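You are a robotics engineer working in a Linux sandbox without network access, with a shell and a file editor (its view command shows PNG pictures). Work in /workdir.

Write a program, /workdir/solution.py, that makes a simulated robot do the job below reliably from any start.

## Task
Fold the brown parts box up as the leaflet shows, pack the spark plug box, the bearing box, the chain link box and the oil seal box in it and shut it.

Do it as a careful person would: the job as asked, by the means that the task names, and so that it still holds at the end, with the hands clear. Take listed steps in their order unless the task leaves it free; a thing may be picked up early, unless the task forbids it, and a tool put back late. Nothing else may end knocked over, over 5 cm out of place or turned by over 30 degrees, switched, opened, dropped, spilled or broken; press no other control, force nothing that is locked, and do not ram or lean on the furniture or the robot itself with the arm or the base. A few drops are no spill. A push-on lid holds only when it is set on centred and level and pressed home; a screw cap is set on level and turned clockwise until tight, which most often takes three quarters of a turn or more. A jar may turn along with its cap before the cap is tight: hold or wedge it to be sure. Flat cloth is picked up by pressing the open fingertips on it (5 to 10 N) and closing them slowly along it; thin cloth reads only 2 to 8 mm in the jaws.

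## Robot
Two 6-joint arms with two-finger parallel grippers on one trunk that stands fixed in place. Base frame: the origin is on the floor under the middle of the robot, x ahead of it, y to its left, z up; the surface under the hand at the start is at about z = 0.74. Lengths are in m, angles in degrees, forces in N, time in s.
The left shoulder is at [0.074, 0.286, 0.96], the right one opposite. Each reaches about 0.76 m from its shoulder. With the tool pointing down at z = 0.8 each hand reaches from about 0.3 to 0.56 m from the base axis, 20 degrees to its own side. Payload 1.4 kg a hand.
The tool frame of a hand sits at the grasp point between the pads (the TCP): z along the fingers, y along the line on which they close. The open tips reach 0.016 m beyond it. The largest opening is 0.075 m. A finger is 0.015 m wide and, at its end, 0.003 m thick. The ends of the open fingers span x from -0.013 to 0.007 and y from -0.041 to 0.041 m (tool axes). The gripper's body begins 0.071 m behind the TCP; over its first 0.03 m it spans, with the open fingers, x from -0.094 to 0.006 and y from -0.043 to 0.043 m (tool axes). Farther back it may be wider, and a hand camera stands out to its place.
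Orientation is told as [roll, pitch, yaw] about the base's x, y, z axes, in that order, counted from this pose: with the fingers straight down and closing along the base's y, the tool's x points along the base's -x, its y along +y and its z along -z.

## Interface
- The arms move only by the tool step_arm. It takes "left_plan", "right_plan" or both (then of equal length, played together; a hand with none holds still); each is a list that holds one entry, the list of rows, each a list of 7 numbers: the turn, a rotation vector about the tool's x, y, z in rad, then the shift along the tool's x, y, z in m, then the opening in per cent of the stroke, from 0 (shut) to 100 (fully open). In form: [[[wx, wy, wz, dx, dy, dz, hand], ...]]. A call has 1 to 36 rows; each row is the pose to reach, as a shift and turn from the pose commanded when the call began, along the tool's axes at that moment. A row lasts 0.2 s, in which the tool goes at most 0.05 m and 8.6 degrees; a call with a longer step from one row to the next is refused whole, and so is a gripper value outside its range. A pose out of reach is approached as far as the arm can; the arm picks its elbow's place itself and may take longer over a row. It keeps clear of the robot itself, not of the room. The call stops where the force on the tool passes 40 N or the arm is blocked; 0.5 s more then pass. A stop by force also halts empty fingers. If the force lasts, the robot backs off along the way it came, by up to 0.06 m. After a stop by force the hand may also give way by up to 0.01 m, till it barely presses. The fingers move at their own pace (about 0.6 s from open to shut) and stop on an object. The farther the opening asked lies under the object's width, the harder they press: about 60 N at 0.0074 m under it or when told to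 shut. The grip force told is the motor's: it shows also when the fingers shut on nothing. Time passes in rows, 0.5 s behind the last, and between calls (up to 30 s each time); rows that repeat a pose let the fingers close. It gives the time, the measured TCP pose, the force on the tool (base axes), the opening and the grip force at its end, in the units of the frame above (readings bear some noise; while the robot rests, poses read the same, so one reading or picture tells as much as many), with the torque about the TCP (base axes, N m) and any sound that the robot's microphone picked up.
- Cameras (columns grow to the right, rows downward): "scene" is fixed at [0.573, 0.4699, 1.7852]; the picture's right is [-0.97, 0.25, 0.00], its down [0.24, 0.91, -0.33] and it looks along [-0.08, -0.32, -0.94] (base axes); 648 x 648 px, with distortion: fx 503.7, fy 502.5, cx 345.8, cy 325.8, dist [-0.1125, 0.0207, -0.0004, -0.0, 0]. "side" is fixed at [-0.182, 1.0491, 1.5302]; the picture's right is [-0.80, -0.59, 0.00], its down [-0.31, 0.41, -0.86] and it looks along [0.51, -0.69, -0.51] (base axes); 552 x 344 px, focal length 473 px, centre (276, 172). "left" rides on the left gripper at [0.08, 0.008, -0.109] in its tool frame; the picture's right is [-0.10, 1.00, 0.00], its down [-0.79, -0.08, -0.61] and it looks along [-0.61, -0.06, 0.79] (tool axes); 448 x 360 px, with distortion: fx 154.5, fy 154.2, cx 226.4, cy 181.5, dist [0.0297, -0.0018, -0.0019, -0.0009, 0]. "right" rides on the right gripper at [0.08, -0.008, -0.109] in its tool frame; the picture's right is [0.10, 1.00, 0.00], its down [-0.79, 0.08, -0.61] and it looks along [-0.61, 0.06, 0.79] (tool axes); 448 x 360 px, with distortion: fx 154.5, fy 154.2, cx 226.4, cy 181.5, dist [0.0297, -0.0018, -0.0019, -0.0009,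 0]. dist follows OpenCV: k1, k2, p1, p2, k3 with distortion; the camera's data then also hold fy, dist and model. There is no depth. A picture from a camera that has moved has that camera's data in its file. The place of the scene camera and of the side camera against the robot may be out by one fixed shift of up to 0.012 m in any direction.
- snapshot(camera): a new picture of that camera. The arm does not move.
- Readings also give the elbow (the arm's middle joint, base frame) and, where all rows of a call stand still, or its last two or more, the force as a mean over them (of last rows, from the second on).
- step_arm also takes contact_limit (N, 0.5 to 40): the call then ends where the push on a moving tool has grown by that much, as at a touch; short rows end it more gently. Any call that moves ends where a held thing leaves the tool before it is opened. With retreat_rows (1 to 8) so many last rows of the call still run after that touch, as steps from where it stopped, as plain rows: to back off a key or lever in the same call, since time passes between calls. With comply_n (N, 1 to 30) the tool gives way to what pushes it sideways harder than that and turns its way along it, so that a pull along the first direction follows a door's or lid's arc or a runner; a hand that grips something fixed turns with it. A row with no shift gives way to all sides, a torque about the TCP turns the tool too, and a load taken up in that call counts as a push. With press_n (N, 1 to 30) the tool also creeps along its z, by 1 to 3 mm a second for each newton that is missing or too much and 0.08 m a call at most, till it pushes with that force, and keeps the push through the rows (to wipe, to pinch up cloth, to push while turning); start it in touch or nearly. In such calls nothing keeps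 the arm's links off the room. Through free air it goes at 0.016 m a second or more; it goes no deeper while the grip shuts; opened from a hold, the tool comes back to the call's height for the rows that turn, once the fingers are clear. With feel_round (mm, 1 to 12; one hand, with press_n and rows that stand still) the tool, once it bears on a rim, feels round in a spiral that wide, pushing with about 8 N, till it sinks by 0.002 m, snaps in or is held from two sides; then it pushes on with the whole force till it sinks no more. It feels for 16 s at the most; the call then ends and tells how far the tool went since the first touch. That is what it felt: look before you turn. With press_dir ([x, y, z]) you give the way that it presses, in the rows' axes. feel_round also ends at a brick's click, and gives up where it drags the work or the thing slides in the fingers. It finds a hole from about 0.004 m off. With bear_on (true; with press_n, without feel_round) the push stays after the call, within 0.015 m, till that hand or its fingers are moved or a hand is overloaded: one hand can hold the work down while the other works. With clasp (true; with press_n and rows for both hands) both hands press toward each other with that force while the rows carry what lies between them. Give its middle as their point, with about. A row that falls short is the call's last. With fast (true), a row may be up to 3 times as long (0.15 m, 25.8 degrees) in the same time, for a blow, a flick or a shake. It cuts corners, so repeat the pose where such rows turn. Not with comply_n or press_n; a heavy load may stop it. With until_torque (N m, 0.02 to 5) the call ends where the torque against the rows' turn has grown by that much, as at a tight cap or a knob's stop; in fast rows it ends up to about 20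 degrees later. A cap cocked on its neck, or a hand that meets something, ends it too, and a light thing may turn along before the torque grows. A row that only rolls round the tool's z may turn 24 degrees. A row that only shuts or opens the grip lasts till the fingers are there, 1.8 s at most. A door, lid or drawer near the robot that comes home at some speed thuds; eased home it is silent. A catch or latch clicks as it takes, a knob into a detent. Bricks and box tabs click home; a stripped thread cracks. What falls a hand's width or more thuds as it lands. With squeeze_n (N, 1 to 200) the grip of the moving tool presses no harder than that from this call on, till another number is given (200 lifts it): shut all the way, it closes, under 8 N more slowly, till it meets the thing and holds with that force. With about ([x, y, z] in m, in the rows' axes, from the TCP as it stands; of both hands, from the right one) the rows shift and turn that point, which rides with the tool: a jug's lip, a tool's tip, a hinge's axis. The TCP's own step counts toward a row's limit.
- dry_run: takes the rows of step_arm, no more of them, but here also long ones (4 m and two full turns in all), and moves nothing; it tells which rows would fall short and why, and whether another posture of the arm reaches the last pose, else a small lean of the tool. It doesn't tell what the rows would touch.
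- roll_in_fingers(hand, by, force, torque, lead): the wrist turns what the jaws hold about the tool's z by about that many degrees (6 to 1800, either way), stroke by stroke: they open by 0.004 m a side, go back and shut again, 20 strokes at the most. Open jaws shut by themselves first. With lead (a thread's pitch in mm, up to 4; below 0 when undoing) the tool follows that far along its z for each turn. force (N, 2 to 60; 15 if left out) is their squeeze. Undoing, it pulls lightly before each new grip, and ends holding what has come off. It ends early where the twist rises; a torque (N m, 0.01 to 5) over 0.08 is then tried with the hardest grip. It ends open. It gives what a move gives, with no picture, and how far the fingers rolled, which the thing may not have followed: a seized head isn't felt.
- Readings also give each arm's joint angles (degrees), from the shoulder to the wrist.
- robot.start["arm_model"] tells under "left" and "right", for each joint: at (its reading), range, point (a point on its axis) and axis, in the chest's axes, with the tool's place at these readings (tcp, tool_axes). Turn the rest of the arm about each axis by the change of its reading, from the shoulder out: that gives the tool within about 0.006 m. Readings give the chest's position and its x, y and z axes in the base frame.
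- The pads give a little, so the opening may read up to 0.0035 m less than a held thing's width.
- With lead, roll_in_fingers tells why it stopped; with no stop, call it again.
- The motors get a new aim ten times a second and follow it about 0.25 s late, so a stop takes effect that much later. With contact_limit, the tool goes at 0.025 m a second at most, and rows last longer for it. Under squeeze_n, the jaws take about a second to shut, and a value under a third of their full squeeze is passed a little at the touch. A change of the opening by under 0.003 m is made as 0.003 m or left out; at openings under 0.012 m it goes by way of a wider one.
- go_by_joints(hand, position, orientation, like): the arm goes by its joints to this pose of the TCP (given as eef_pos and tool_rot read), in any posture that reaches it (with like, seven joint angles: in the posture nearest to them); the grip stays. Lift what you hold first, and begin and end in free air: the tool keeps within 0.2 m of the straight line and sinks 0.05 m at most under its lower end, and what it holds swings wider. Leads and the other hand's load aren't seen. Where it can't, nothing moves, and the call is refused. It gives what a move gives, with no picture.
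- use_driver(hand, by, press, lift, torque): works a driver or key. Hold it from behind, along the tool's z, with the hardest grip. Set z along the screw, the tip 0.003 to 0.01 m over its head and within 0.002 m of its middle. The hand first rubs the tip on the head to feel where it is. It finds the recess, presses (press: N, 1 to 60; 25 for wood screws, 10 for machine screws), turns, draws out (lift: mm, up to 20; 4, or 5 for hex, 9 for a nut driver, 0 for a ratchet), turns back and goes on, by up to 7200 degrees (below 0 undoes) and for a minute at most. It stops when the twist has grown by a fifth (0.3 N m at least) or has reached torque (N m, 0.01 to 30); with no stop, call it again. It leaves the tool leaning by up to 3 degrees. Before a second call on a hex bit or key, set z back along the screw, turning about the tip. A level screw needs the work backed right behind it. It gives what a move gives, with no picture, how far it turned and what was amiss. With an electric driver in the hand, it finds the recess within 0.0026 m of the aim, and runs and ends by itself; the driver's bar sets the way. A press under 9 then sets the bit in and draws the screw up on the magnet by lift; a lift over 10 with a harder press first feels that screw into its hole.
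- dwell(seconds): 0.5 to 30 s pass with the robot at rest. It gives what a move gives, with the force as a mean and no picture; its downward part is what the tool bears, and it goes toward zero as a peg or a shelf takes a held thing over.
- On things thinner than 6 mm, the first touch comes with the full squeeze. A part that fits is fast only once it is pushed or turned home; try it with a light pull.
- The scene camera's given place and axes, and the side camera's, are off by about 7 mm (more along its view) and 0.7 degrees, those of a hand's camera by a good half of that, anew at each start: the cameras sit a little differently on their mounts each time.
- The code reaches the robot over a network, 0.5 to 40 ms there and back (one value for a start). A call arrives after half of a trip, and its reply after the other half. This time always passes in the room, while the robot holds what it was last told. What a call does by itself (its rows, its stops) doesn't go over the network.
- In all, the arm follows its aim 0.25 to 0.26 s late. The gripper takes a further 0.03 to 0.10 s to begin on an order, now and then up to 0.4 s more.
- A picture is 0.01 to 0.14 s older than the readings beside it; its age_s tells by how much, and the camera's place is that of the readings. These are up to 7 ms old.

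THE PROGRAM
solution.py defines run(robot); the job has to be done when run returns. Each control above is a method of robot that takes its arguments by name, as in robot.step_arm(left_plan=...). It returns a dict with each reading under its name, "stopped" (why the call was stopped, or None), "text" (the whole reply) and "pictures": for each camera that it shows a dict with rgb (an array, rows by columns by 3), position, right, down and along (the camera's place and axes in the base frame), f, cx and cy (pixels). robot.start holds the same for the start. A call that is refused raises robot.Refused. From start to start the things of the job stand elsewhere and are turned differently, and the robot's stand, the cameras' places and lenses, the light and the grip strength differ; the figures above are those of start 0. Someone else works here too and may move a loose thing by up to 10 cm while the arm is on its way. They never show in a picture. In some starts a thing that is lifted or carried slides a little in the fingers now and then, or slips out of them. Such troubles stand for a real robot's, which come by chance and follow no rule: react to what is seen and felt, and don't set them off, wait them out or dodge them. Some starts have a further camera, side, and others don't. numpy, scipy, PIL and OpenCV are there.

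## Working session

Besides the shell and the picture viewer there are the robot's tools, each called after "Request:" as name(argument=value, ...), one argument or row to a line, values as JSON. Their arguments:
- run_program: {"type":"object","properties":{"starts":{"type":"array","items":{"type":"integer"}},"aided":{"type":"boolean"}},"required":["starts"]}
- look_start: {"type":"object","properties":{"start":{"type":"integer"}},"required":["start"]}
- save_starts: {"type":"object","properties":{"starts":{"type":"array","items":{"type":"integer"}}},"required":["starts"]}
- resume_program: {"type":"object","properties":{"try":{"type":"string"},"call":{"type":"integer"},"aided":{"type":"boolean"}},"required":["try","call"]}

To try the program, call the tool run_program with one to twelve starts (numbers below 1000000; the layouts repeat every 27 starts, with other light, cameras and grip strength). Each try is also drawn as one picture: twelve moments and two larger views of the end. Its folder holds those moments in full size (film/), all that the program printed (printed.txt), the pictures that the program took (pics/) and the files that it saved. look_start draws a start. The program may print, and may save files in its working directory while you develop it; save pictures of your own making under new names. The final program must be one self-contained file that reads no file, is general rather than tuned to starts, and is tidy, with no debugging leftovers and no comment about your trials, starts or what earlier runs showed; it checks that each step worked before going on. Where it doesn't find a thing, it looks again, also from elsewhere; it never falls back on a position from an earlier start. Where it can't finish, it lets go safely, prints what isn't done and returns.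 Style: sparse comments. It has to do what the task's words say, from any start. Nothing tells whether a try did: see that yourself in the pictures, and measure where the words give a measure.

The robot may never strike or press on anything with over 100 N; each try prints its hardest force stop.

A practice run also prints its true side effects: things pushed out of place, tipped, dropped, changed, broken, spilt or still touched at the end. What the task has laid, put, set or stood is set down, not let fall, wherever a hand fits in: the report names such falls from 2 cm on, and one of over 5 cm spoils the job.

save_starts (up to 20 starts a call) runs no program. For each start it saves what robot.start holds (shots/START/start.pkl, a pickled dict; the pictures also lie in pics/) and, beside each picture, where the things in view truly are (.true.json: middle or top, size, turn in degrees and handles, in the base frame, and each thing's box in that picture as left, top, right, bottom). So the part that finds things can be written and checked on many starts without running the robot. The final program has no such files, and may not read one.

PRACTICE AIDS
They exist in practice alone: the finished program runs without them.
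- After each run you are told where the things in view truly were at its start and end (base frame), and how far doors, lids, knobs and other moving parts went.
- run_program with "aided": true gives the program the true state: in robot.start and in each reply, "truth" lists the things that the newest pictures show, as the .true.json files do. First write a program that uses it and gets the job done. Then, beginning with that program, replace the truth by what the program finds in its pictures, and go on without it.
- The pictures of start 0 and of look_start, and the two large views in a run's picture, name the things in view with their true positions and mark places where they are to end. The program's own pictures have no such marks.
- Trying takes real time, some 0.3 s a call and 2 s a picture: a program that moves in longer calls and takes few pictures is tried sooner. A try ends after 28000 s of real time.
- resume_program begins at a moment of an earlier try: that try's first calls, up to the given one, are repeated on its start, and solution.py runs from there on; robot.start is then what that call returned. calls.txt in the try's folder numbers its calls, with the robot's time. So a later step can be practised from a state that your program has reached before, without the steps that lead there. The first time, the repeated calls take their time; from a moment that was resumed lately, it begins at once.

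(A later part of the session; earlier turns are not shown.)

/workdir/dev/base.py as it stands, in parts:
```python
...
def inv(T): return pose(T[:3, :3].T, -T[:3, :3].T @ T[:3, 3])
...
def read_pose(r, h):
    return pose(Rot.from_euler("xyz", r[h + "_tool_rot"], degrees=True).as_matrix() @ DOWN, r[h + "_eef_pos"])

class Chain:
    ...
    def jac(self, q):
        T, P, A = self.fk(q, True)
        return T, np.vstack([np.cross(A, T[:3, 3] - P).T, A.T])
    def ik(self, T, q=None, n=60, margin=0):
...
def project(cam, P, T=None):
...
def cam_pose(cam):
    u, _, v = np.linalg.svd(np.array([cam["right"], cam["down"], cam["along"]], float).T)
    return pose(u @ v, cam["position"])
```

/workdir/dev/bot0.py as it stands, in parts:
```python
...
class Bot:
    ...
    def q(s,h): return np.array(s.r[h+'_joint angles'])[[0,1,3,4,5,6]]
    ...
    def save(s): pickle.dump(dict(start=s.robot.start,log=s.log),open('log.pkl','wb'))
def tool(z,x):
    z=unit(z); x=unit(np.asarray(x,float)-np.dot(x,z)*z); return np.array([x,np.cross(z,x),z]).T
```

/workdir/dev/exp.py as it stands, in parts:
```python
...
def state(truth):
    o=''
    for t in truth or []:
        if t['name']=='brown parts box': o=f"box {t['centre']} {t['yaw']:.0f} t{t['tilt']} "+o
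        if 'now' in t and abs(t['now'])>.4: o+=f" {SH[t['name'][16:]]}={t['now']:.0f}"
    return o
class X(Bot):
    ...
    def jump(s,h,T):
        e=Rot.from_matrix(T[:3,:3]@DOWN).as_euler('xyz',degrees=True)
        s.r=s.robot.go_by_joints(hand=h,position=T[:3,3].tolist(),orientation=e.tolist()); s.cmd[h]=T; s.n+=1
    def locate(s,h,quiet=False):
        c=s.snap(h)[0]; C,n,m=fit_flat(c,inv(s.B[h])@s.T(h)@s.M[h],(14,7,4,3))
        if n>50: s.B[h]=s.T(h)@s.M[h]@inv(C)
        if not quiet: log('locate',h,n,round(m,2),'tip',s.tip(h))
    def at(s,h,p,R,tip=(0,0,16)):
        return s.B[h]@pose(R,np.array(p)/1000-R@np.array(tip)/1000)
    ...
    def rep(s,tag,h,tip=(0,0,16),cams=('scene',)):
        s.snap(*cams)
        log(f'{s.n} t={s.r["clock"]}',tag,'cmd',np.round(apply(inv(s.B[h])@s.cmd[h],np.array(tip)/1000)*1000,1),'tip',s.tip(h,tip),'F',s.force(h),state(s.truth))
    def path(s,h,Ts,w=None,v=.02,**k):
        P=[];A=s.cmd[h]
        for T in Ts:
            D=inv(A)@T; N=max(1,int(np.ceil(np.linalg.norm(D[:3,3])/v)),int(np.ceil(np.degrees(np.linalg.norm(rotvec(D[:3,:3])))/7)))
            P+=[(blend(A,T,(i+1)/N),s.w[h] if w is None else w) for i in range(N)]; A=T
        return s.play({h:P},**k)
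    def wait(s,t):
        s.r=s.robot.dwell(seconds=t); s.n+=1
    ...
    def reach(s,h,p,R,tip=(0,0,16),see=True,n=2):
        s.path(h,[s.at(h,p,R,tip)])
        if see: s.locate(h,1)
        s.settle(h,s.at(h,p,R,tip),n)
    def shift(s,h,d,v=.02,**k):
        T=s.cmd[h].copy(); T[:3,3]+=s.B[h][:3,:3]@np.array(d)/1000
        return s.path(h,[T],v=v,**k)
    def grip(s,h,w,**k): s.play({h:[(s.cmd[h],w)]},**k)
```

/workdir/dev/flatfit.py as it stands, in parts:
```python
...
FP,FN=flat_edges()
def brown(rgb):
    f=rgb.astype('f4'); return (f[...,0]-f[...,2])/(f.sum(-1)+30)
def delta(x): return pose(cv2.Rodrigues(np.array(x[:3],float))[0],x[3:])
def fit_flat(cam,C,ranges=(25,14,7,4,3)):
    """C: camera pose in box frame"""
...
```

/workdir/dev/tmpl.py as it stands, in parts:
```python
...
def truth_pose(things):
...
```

View /tmp/m.png

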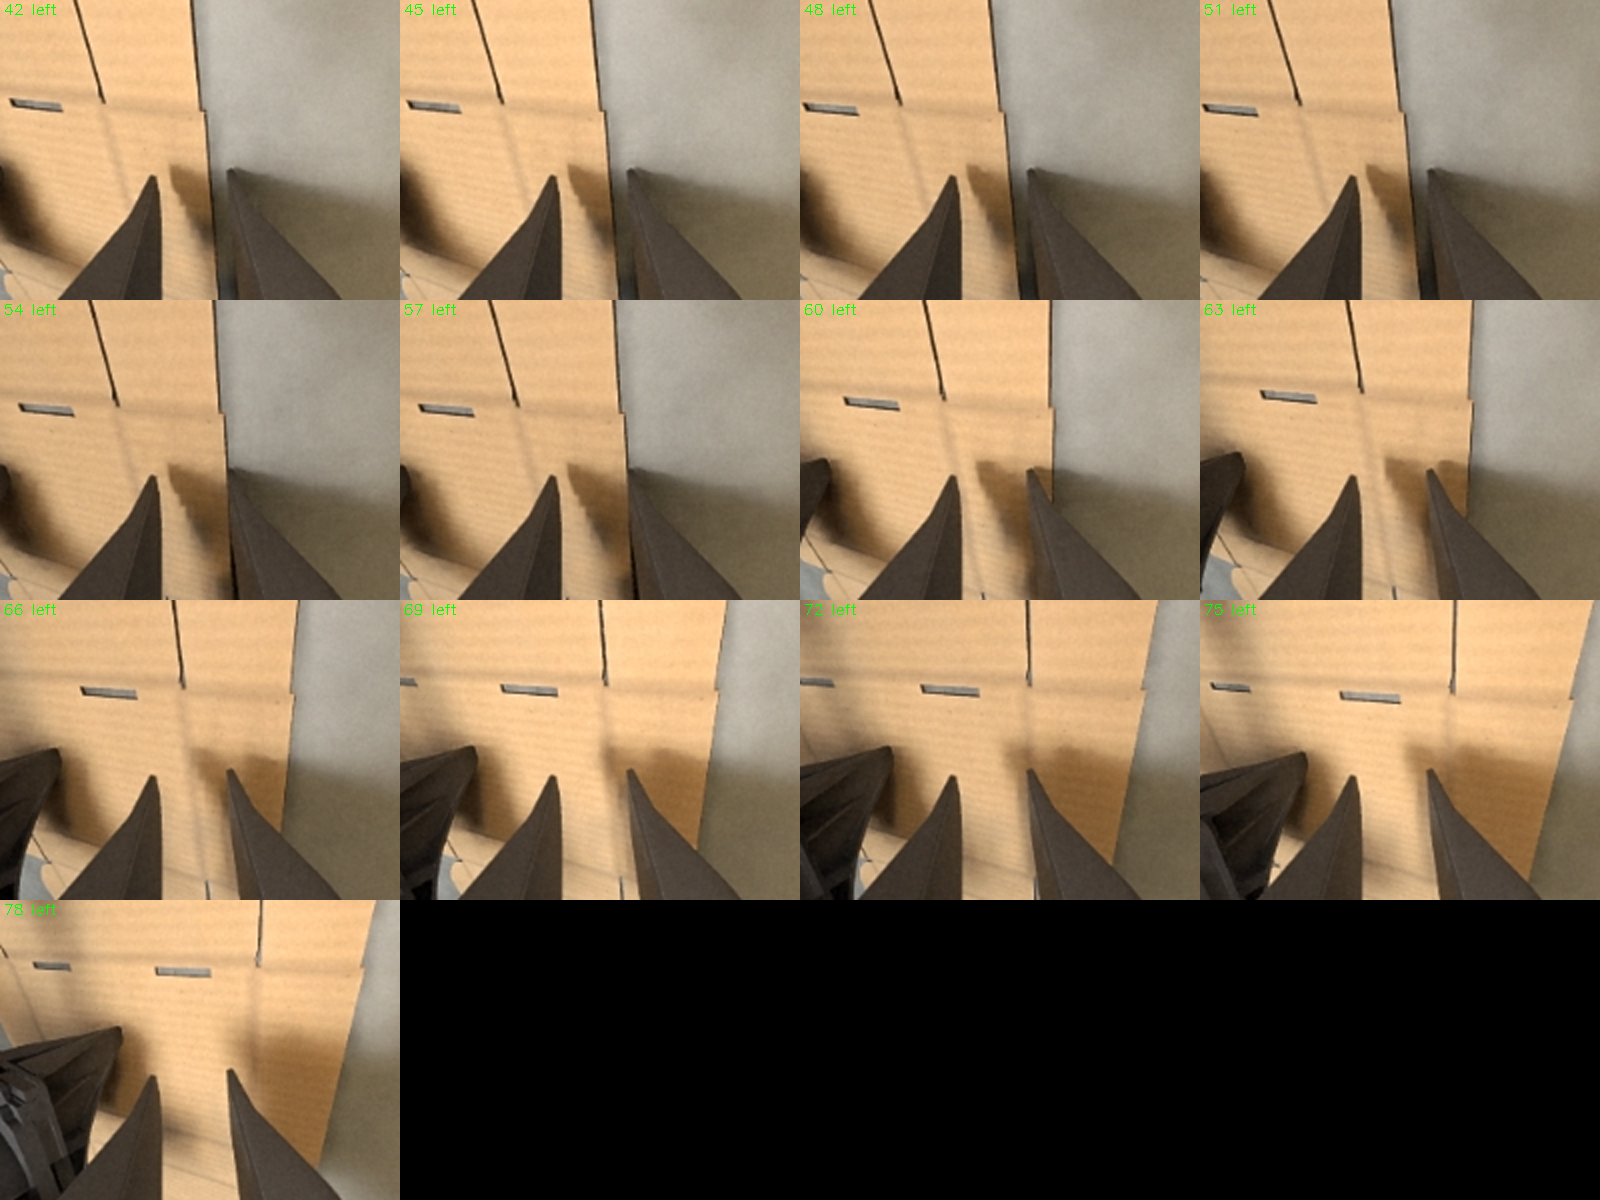

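```bash
cd /workdir/dev; cat > /tmp/t.py <<'E'
import sys,pickle; sys.path.insert(0,'/workdir/dev')
from fing import *
from tmpl import truth_pose
from scipy.sparse import lil_matrix
L=pickle.load(open('/workdir/runs/004_start0/log.pkl','rb'))
B=truth_pose(L['start']['truth']); D=[]
def targets(cam,C,rg=2):
    F=cv2.GaussianBlur(brown(cam['rgb']),(0,0),.7); V=cam['rgb'].mean(-1); H,W=F.shape
    dark=cv2.dilate(cv2.morphologyEx((V<60).astype('u1'),cv2.MORPH_OPEN,np.ones((5,5))),np.ones((7,7)))
    uv=project(cam,FP,C); t=np.cross(FN,[0,0,1]); d=project(cam,FP+t*1e-3,C)-uv; d/=np.linalg.norm(d,axis=1)[:,None]+1e-9
    n=np.c_[-d[:,1],d[:,0]]; n*=np.sign(((project(cam,FP+FN*1e-3,C)-uv)*n).sum(1))[:,None]
    ok=(((FP-C[:3,3])@C[:3,2])>.03)&(uv[:,0]>3)&(uv[:,0]<W-4)&(uv[:,1]>3)&(uv[:,1]<H-4)
    s=np.arange(-rg-1,rg+1.1,.5); X=uv[:,None]+s[None,:,None]*n[:,None]
    prof=map_coordinates(F,[X[...,1],X[...,0]],order=1,mode='nearest'); Dk=map_coordinates(dark,[X[...,1],X[...,0]],order=0,mode='nearest')
    g=(prof[:,:-4]-prof[:,4:])*(Dk[:,2:-2]==0); k=g.argmax(1); i=np.arange(len(k)); ok&=(g[i,k]>.025)&(k>0)&(k<g.shape[1]-1)
    k=np.clip(k,1,g.shape[1]-2); off=s[2:-2][k]+.25*(g[i,k+1]-g[i,k-1])/(2*g[i,k]-g[i,k-1]-g[i,k+1]+1e-9)
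    return uv+off[:,None]*n,n,ok
for e in L['log']:
    if e['kind']=='pic' and e['cam']=='left':
        c=e['pic']; C,n,m=fit_flat(c,inv(B)@cam_pose(c))
        if m<.33 and n>125: D.append((c,C,*targets(c,C)))
def f(a):
    out=[]
    for k,(c,C,t,n,ok) in enumerate(D):
        c=dict(c); c['f']*=1+a[0]/100; c['fy']*=1+a[1]/100; c['cx']+=a[2]; c['cy']+=a[3]; c['dist']=c['dist']+np.array([a[4]/100,0,0,0,0])
        Ck=C@delta(a[8+6*k:14+6*k]/1000); P=FP+FN*a[5]/1000
        away=((FP-Ck[:3,3])*FN).sum(1)>0; P[~away,2]+=a[7]/1000
        out.append((((project(c,P,Ck)-t)*n).sum(1)+a[6])[ok])
    return np.concatenate(out)
a=np.zeros(8+6*len(D)); S=lil_matrix((len(f(a)),len(a))); r0=0
for k,d in enumerate(D): m=d[4].sum(); S[r0:r0+m,:8]=1; S[r0:r0+m,8+6*k:14+6*k]=1; r0+=m
r=least_squares(f,a,jac_sparsity=S,loss='soft_l1',f_scale=.3)
print(len(D),np.median(np.abs(f(a))),np.median(np.abs(r.fun)),r.x[:8],r.x[8:].reshape(-1,6).mean(0))
res=np.zeros(len(FP));cnt=np.zeros(len(FP)); r0=0
for d in D: m=d[4].sum(); res[d[4]]+=r.fun[r0:r0+m]; cnt[d[4]]+=1; r0+=m
key={}
for i in range(len(FP)): key.setdefault((round(abs(FN[i,0]),2),round(FN[i,1],2),round(abs(FP[i,0])*1000/12) if abs(FN[i,0])>.99 else round(FP[i,1]*1000/40)),[]).append(i)
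for k,v in key.items(): print(k,np.abs(FP[v,:2]).mean(0)*1000,round(res[v].sum()/(cnt[v].sum()+1e-9),2),cnt[v].sum())
E
python3 /tmp/t.py
```

```text
22 0.24624898996716627 0.2052288417814767 [-0.3582  0.4007 -0.3864 -1.8447  0.0221  0.1687  0.1419 -1.9071] [ 1.426  -2.7452 -1.3749  0.3939 -3.2337  0.6402]
(np.float64(0.0), np.float64(1.0), 8) [ 38.5 301. ] 0.08 363.0
(np.float64(0.98), np.float64(0.22), 7) [ 81.4581 281.3843] 0.23 213.0
(np.float64(0.98), np.float64(0.22), 6) [ 86.3351 259.9254] -0.33 27.0
(np.float64(0.36), np.float64(0.93), 6) [114. 242.] -0.19 227.0
(np.float64(1.0), np.float64(0.0), 11) [135.  205.5] -0.12 320.0
(np.float64(0.87), np.float64(-0.49), 4) [128.  164.5] -0.2 156.0
(np.float64(0.77), np.float64(-0.64), 4) [115.3598 145.2318] -0.25 100.0
(np.float64(0.77), np.float64(-0.64), 3) [107.9206 136.3047] -0.02 33.0
(np.float64(0.51), np.float64(-0.86), 3) [101. 131.] 0.6 56.0
(np.float64(0.0), np.float64(1.0), 3) [118.  127.5] 0.05 227.0
(np.float64(0.87), np.float64(0.5), 3) [141.   118.75] 0.13 143.0
(np.float64(1.0), np.float64(0.0), 12) [147.0698  54.4651] -0.03 1339.0
(np.float64(0.86), np.float64(-0.51), -3) [140.  120.5] 0.13 73.0
(np.float64(0.0), np.float64(-1.0), -3) [117.5 129. ] 0.09 166.0
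(np.float64(1.0), np.float64(-0.04), 8) [ 91.  155.5] -0.44 150.0
(np.float64(0.0), np.float64(-1.0), -4) [ 42.2 180. ] 0.12 120.0
(np.float64(0.0), np.float64(-1.0), -5) [ 53. 184.] 0.77 50.0
(np.float64(0.0), np.float64(1.0), -2) [52.5 67.5] 0.6 211.0
(np.float64(0.0), np.float64(-1.0), -2) [52.5 62.5] -0.0 221.0
```

```bash
cd /workdir/dev; cat > /tmp/t.py <<'E'
import sys,pickle; sys.path.insert(0,'/workdir/dev')
from base import *
np.set_printoptions(precision=2)
for run,n0,n1 in (('006',7,27),('009',10,52)):
  L=pickle.load(open(f'/workdir/runs/{run}_start0/log.pkl','rb')); prev={}
  for e in L['log']:
    if e['kind']=='move' and n0<e['n']<n1:
      for h in e['hands']:
        ch=Chain(L['start'],h); q=np.array(e['r'][h+'_joint angles'])[[0,1,3,4,5,6]]
        qc,_=ch.ik(e['cmd'][h],q); qm,_=ch.ik(read_pose(e['r'],h),q); T,J=ch.jac(q)
        F=np.array(e['r'][h+'_force']); tau=J.T@np.r_[F,e['r'][h+'_wrist_torque']]
        tau2=J.T@np.r_[F,np.cross(T[:3,2]*.016,F)]
        print(e['n'],h,(qm-qc).round(2),tau.round(2),F,e['r'][h+'_wrist_torque'])
E
python3 /tmp/t.py
```

```text
8 right [-0.12  0.04 -0.8   1.43 -0.02 -0.62] [-0.46 -1.22 -0.56  0.02  0.06 -0.07] [ 0.4 -1.1  2.9] [-0.04, 0.03, 0.06]
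10 right [-0.06 -0.66 -0.72  1.69 -0.   -0.6 ] [-0.88 -4.69 -1.24  0.88 -0.16 -0.17] [-2.4 -5.1 12.7] [-0.16, 0.13, 0.07]
12 right [-0.13 -1.12 -0.84  2.52 -0.22 -0.6 ] [-1.98 -7.41 -1.85  1.42 -0.08 -0.25] [-3.5 -9.3 20.1] [-0.17, 0.13, 0.04]
14 left [ 0.15 -0.33  0.15  0.71  0.66  0.54] [ 0.15 -1.18 -0.44  0.27 -0.29  0.18] [-0.1 -0.4  3.4] [0.09, 0.1, 0.02]
16 left [-0.12 -0.2  -0.4   1.55  0.48 -0.61] [-1.54 -2.58 -1.71 -0.23  0.02 -0.03] [2.3 3.5 5.6] [0.09, 0.03, -0.08]
19 left [-0.42 -1.01 -0.22  2.51  0.34  0.1 ] [-2.03 -4.4  -0.48  1.72 -0.42  0.2 ] [-5.1  6.5 14.5] [0.12, 0.04, -0.08]
22 left [-1.33 -1.18 -0.74  3.15  1.29 -0.69] [-8.01 -8.7  -4.95 -0.04  0.65 -0.17] [ 4.8 19.3 20.8] [0.01, 0.14, -0.14]
25 left [-1.52 -1.17 -0.61  2.33  2.33 -0.88] [-9.06 -8.37 -4.46  0.24  1.13 -0.21] [ 3.7 22.1 20.8] [-0.01, 0.2, -0.09]
11 right [ 0.08 -0.65 -0.05  1.13  0.1  -0.49] [-0.55 -2.97 -1.33  0.06 -0.11 -0.05] [ 0.  -1.8  7.1] [-0.07, 0.11, 0.07]
13 left [ 0.16 -0.4   0.04  0.72  0.88  0.26] [-0.23 -0.57 -0.07  0.31  0.08  0.06] [-0.4  0.7  2. ] [0.11, 0.07, 0.0]
15 left [ 0.08 -0.18 -0.09  0.49  0.78  0.19] [ 0.19 -0.52 -0.71 -0.36 -0.08  0.04] [ 1.8 -1.   0.5] [0.08, 0.03, -0.01]
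16 left [-0.06  0.4  -0.19 -0.38  0.42  0.21] [ 0.39  1.19  0.67 -0.05  0.11 -0.02] [-0.8 -0.8 -2.9] [0.06, -0.04, 0.01]
19 left [-0.08  0.17 -0.47  0.35  0.36  0.19] [ 0.74  0.85  2.05  1.48 -0.08  0.12] [-6.5 -0.1  1. ] [0.09, -0.03, 0.02]
22 left [-0.13  0.   -0.34  0.53  0.29  0.13] [ 0.81 -0.04  1.55  1.56 -0.28  0.18] [-5.9 -0.4  3.3] [0.08, 0.05, 0.0]
25 left [-0.14 -0.11 -0.34  0.66  0.29  0.11] [ 0.38 -0.8   0.12  0.64 -0.23  0.18] [-1.6 -0.6  3.2] [0.1, 0.09, 0.03]
28 left [-0.08 -0.11 -0.27  0.65  0.3   0.18] [ 0.01 -0.51  0.62  0.91 -0.01  0.11] [-3.   0.8  3.1] [0.11, 0.02, 0.02]
31 left [-0.11 -0.12 -0.37  0.87  0.32  0.15] [ 0.28 -1.07  0.55  1.19 -0.23  0.21] [-3.6  0.2  5. ] [0.12, 0.06, 0.04]
34 left [-0.31  0.02 -0.61  1.06  0.34 -0.29] [-1.52 -3.88 -3.27 -0.94  0.11 -0.03] [6.5 2.1 7.1] [0.14, -0.02, -0.02]
37 left [-0.57 -0.1  -0.55  1.03  0.62 -0.66] [-2.73 -4.6  -3.84 -1.09  0.4  -0.11] [7.7 4.8 8.5] [0.08, -0.05, 0.02]
40 left [-0.66 -0.17 -0.59  1.04  1.51 -0.8 ] [-3.59 -4.54 -3.83 -1.17  0.86 -0.24] [7.9 7.  8.2] [0.13, -0.13, 0.01]
43 left [-0.7  -0.15 -0.87  1.29  2.41 -1.1 ] [-3.72 -5.18 -4.17 -1.1   0.83 -0.2 ] [8.3 7.2 9.9] [0.14, -0.08, 0.02]
46 left [-0.78 -0.6  -0.23  0.71  3.35 -1.23] [-4.33 -4.88 -3.74 -0.84  1.22 -0.29] [7.5 9.1 9.8] [0.2, -0.05, -0.01]
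49 left [-0.73 -0.36 -0.02  0.12  3.63 -1.27] [-4.01 -3.97 -3.59 -1.21  1.19 -0.29] [8.2 8.  6.9] [0.15, -0.05, 0.01]
```

```bash
cd /workdir/dev; cat >> exp.py <<'E'
    KP=np.array([350,350,300,50,20,15.])
    def loaded(s,h,T,F,tip=(0,0,16),dq=None):
        ch=s.chain[h]; q=ch.ik(T,s.q(h))[0]; J=ch.jac(q)[1]; F=s.B[h][:3,:3]@np.array(F,float)
        tau=J.T@np.r_[F,np.cross(T[:3,:3]@np.array(tip)/1000,F)]
        d=np.degrees(tau/s.KP)
        return ch.fk(q+d+s.FR*np.clip(d/s.FR*2,-1,1))
    def moved(s,h,T,d):
        T=T.copy(); T[:3,3]+=s.B[h][:3,:3]@np.array(d)/1000; return T
E
cat > /workdir/solution.py <<'E'
import sys
sys.path.insert(0,'/workdir/dev')
from exp import *
def run(robot):
    b=X(robot); h='left'
    Rr=tool((-.3,.1,-.97),(0,-1,0)); Rl=tool((.2,0.0,-.9),(0,-1,0))
    tl=(0,-15*np.sign(Rl[0,1]),16)
    b.jump('left',b.at('left',(-165,-45,70),Rl,tl)); b.jump('right',b.at('right',(30,-20,70),Rr))
    b.grip('left',40); b.grip('right',0)
    b.locate('left'); b.locate('right')
    b.reach('right',(20,-20,8),Rr)
    b.shift('right',(0,0,-6)); b.path('right',[b.loaded('right',b.T('right'),(0,0,-18))]); b.rep('r','right')
    for lean in (10,22):
        Rl=tool((np.sin(np.radians(lean)),0.0,-np.cos(np.radians(lean))),(0,-1,0))
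        b.reach('left',(-152,-45,12),Rl,tl); b.locate('left',1); b.rep('l','left',tl)
        b.shift('left',(0,0,-12)); b.locate('left',1); b.rep('down','left',tl)
        T0=b.T(h)
        for F in ((3,0,-1),(6,0,-1),(9,0,-1)):
            b.path(h,[b.loaded(h,b.moved(h,b.T(h),(1,0,0)),F,tl)]); b.locate('left',1); b.rep('in','left',tl)
        T0=b.T(h)
        for a in (3,6,10,15,20,30,45,60):
            c,s=np.cos(np.radians(a)),np.sin(np.radians(a))
            b.path(h,[b.loaded(h,b.moved(h,T0,(51.5*(1-c),0,51.5*s)),(8*c,0,-8*s+1),tl)]); b.rep(f'a{a}','left',tl,cams=('left','scene'))
            if a>=10 and ' ls=' not in state(b.truth): break
        else:
            for p in ((48,0,40),(62,0,40)):
                b.path(h,[b.moved(h,T0,p)]); b.rep(f'{p}','left',tl,cams=('left','scene'))
            b.shift('left',(-25,0,30)); b.rep('off','left',tl,cams=('left','scene'))
            for i in range(3):
                b.wait(5); b.rep('wait','left',tl)
            break
        b.shift(h,(0,0,20))
    b.save()
E
```

```text
(no output)
```

Request:
run_program(
  starts=[0],
  aided=true,
)

```text
start 0: the program ran to its end; ended at 41 s after 70 calls; force stops 0; side effects: pk box is still touched; picture: runs/010_start0/film.png
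truly, at the start (base frame, m): brown parts box middle [0.434, 0.036, 0.741], turned -108.0 degrees; spark plug box middle [0.468, -0.346, 0.76], turned 53.0 degrees; brown parts box inside top [0.436, 0.035, 0.743], turned -108.0 degrees; bearing box middle [0.519, -0.279, 0.758], turned 53.0 degrees; chain link box middle [0.375, -0.276, 0.758], turned 53.0 degrees; oil seal box middle [0.427, -0.209, 0.757], turned 53.0 degrees; brown parts box inner wall middle [0.287, 0.083, 0.741], turned to -0.0 degrees (shut 90.0, open 0.0); brown parts box wall top middle [0.314, 0.074, 0.741], turned to -0.0 degrees (shut 90.0, open 0.0); brown parts box front wall middle [0.341, 0.066, 0.741], turned to -0.0 degrees (shut 90.0, open 0.0); brown parts box right front ear middle [0.304, -0.051, 0.741], turned to -0.0 degrees (shut 90.0, open 0.0); brown parts box right side middle [0.397, -0.08, 0.741], turned to 0.0 degrees (shut 90.0, open 0.0); brown parts box left front ear middle [0.378, 0.182, 0.741], turned to -0.0 degrees (shut 90.0, open 0.0); order board middle [0.449, -0.276, 0.744], turned 53.0 degrees; brown parts box left side middle [0.471, 0.152, 0.741], turned to 0.0 degrees (shut 90.0, open 0.0); brown parts box back wall middle [0.527, 0.006, 0.741], turned to -0.0 degrees (shut 90.0, open 0.0); brown parts box right back ear middle [0.489, -0.11, 0.741], turned to 0.0 degrees (shut 90.0, open 0.0)
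truly, at the end (base frame, m): brown parts box middle [0.434, 0.036, 0.741], turned -108.0 degrees; spark plug box middle [0.468, -0.346, 0.76], turned 53.0 degrees; brown parts box inside top [0.436, 0.035, 0.743], turned -108.0 degrees; bearing box middle [0.519, -0.279, 0.758], turned 53.0 degrees; chain link box middle [0.375, -0.276, 0.758], turned 53.0 degrees; oil seal box middle [0.427, -0.209, 0.757], turned 53.0 degrees; brown parts box front wall middle [0.341, 0.066, 0.741], turned to 0.0 degrees (shut 90.0, open 0.0); brown parts box left side middle [0.471, 0.152, 0.744], turned to 5.6 degrees (shut 90.0, open 0.0); brown parts box left front ear middle [0.378, 0.182, 0.744], turned to 0.0 degrees (shut 90.0, open 0.0); brown parts box right side middle [0.397, -0.08, 0.741], turned to 0.0 degrees (shut 90.0, open 0.0); brown parts box wall top middle [0.314, 0.074, 0.742], turned to -0.0 degrees (shut 90.0, open 0.0); brown parts box right front ear middle [0.304, -0.051, 0.742], turned to 0.0 degrees (shut 90.0, open 0.0); brown parts box back wall middle [0.527, 0.006, 0.741], turned to 0.0 degrees (shut 90.0, open 0.0); brown parts box inner wall middle [0.287, 0.083, 0.742], turned to -0.0 degrees (shut 90.0, open 0.0); brown parts box right back ear middle [0.489, -0.11, 0.741], turned to 0.0 degrees (shut 90.0, open 0.0); brown parts box left back ear middle [0.563, 0.123, 0.744], turned to 0.0 degrees (shut 90.0, open 0.0)
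truly, parts that move: brown parts box inner wall turns from 90 (shut) to 0 (open) degrees: -0 at the start, -0 to -0 on the way, -0 at the end; brown parts box wall top turns from 90 (shut) to 0 (open) degrees: -0 at the start, -0 to -0 on the way, -0 at the end; brown parts box front wall turns from 90 (shut) to 0 (open) degrees: -0 at the start, -0 to -0 on the way, 0 at the end; brown parts box right front ear turns from 90 (shut) to 0 (open) degrees: -0 at the start, -0 to -0 on the way, 0 at the end; brown parts box right side turns from 90 (shut) to 0 (open) degrees: 0 at the start, 0 to 0 on the way, 0 at the end; brown parts box left front ear turns from 90 (shut) to 0 (open) degrees: -0 at the start, -0 to -0 on the way, 0 at the end; brown parts box left side turns from 90 (shut) to 0 (open) degrees: 0 at the start, 0 to 15.7 on the way, 5.6 at the end; brown parts box back wall turns from 90 (shut) to 0 (open) degrees: -0 at the start, -0 to -0 on the way, 0 at the end
```

```bash
cd /workdir/dev; cat $(ls -td ../runs/*|head -1)/log.txt
```

```text
locate left 212 0.28 tip [-152.9  -46.9   78.9]
locate right 166 0.24 tip [ 39.2 -15.3  65.8]
13 t=9.3 r cmd [ 46.4 -26.9 -14.7] tip [ 26.  -24.5   1.1] F [-0.6  2.7 19.8] box [0.434, 0.036, 0.741] -108 t0 
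19 t=12.2 l cmd [-152.6  -42.    12.3] tip [-152.1  -42.9   11.1] F [-0.7  5.4 -1.6] box [0.434, 0.036, 0.741] -108 t0 
22 t=13.1 down cmd [-153.3  -41.6    1.3] tip [-152.5  -43.2    4.3] F [-0.9  0.9  8.1] box [0.434, 0.036, 0.741] -108 t0 
25 t=13.9 in cmd [-143.6  -44.6    3.9] tip [-152.6  -43.2    4.9] F [-5.   6.6  3.6] box [0.434, 0.036, 0.741] -108 t0 
28 t=14.7 in cmd [-135.8  -45.9    5. ] tip [-152.5  -43.2    5.1] F [-7.   6.4  4.9] box [0.434, 0.036, 0.741] -108 t0 
31 t=15.5 in cmd [-128.5  -46.6    5.2] tip [-146.3  -43.2    4.7] F [-5.7 -1.4  5.2] box [0.434, 0.036, 0.741] -108 t0 
34 t=16.4 a3 cmd [-125.3  -45.4   10.3] tip [-145.8  -43.1    5.8] F [-7.5  8.  -2.2] box [0.434, 0.036, 0.741] -108 t0 
37 t=17.2 a6 cmd [-125.2  -45.7   12.3] tip [-145.9  -43.     6.3] F [-7.5  7.1 -5.3] box [0.434, 0.036, 0.741] -108 t0 
40 t=18.0 a10 cmd [-124.9  -46.    15. ] tip [-145.6  -43.1    8.6] F [-7.8  5.5 -3.7] box [0.434, 0.036, 0.741] -108 t0  ls=3
43 t=18.8 a15 cmd [-124.4  -46.2   18.3] tip [-145.6  -43.2   11.8] F [-7.4  8.6 -3.6] box [0.434, 0.036, 0.741] -108 t0  ls=6
46 t=19.6 a20 cmd [-123.6  -46.2   21.6] tip [-144.9  -43.    14.3] F [-7.6  1.  -5.4] box [0.434, 0.036, 0.741] -108 t0  ls=9
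49 t=20.4 a30 cmd [-121.4  -45.8   28.5] tip [-143.4  -42.7   20.3] F [-7.4  0.6 -6.9] box [0.434, 0.036, 0.741] -108 t0  ls=16
52 t=21.2 a45 cmd [-116.4  -44.8   37.7] tip [-122.9  -44.6   33. ] F [-0.8  3.  -3.8] box [0.434, 0.036, 0.741] -108 t0  ls=6
55 t=22.0 a60 cmd [-109.7  -44.    44.7] tip [-110.3  -44.4   40.9] F [ 0.3  0.1 -4.5] box [0.434, 0.036, 0.741] -108 t0  ls=6
58 t=22.8 (48, 0, 40) cmd [-98.3 -43.2  44.7] tip [-97.5 -45.6  42.4] F [-1.1  5.4 -3.9] box [0.434, 0.036, 0.741] -108 t0  ls=6
61 t=23.6 (62, 0, 40) cmd [-84.3 -43.2  44.7] tip [-84.7 -46.4  42.4] F [-0.8 -1.6 -1.7] box [0.434, 0.036, 0.741] -108 t0  ls=6
64 t=24.6 off cmd [-109.3  -43.2   74.7] tip [-108.5  -40.7   69.9] F [ 0.1  1.2 -2.9] box [0.434, 0.036, 0.741] -108 t0  ls=6
66 t=30.1 wait cmd [-109.3  -43.2   74.7] tip [-108.3  -43.2   71. ] F [ 0.3  3.1 -3.1] box [0.434, 0.036, 0.741] -108 t0  ls=6
68 t=35.7 wait cmd [-109.3  -43.2   74.7] tip [-108.3  -43.2   71. ] F [-0.3  3.1 -3.1] box [0.434, 0.036, 0.741] -108 t0  ls=6
70 t=41.3 wait cmd [-109.3  -43.2   74.7] tip [-108.3  -43.2   71. ] F [ 0.8  3.  -3.4] box [0.434, 0.036, 0.741] -108 t0  ls=6
```

```bash
cd /workdir; ls; ls runs; wc -l dev/*.py; cat solution.py
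```

```text
dev
pics
runs
shots
solution.py
start0
003_start0
004_start0
005_start0
006_start0
007_start0
007_start11
008_start0
008_start11
009_start0
010_start0
   76 dev/base.py
   50 dev/bot0.py
   69 dev/exp.py
   59 dev/fing.py
   37 dev/flatfit.py
   15 dev/mont.py
   41 dev/tmpl.py
   17 dev/view.py
  364 total
import sys
sys.path.insert(0,'/workdir/dev')
from exp import *
def run(robot):
    b=X(robot); h='left'
    Rr=tool((-.3,.1,-.97),(0,-1,0)); Rl=tool((.2,0.0,-.9),(0,-1,0))
    tl=(0,-15*np.sign(Rl[0,1]),16)
    b.jump('left',b.at('left',(-165,-45,70),Rl,tl)); b.jump('right',b.at('right',(30,-20,70),Rr))
    b.grip('left',40); b.grip('right',0)
    b.locate('left'); b.locate('right')
    b.reach('right',(20,-20,8),Rr)
    b.shift('right',(0,0,-6)); b.path('right',[b.loaded('right',b.T('right'),(0,0,-18))]); b.rep('r','right')
    for lean in (10,22):
        Rl=tool((np.sin(np.radians(lean)),0.0,-np.cos(np.radians(lean))),(0,-1,0))
        b.reach('left',(-152,-45,12),Rl,tl); b.locate('left',1); b.rep('l','left',tl)
        b.shift('left',(0,0,-12)); b.locate('left',1); b.rep('down','left',tl)
        T0=b.T(h)
        for F in ((3,0,-1),(6,0,-1),(9,0,-1)):
            b.path(h,[b.loaded(h,b.moved(h,b.T(h),(1,0,0)),F,tl)]); b.locate('left',1); b.rep('in','left',tl)
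        T0=b.T(h)
        for a in (3,6,10,15,20,30,45,60):
            c,s=np.cos(np.radians(a)),np.sin(np.radians(a))
            b.path(h,[b.loaded(h,b.moved(h,T0,(51.5*(1-c),0,51.5*s)),(8*c,0,-8*s+1),tl)]); b.rep(f'a{a}','left',tl,cams=('left','scene'))
            if a>=10 and ' ls=' not in state(b.truth): break
        else:
            for p in ((48,0,40),(62,0,40)):
                b.path(h,[b.moved(h,T0,p)]); b.rep(f'{p}','left',tl,cams=('left','scene'))
            b.shift('left',(-25,0,30)); b.rep('off','left',tl,cams=('left','scene'))
            for i in range(3):
                b.wait(5); b.rep('wait','left',tl)
            break
        b.shift(h,(0,0,20))
    b.save()
```

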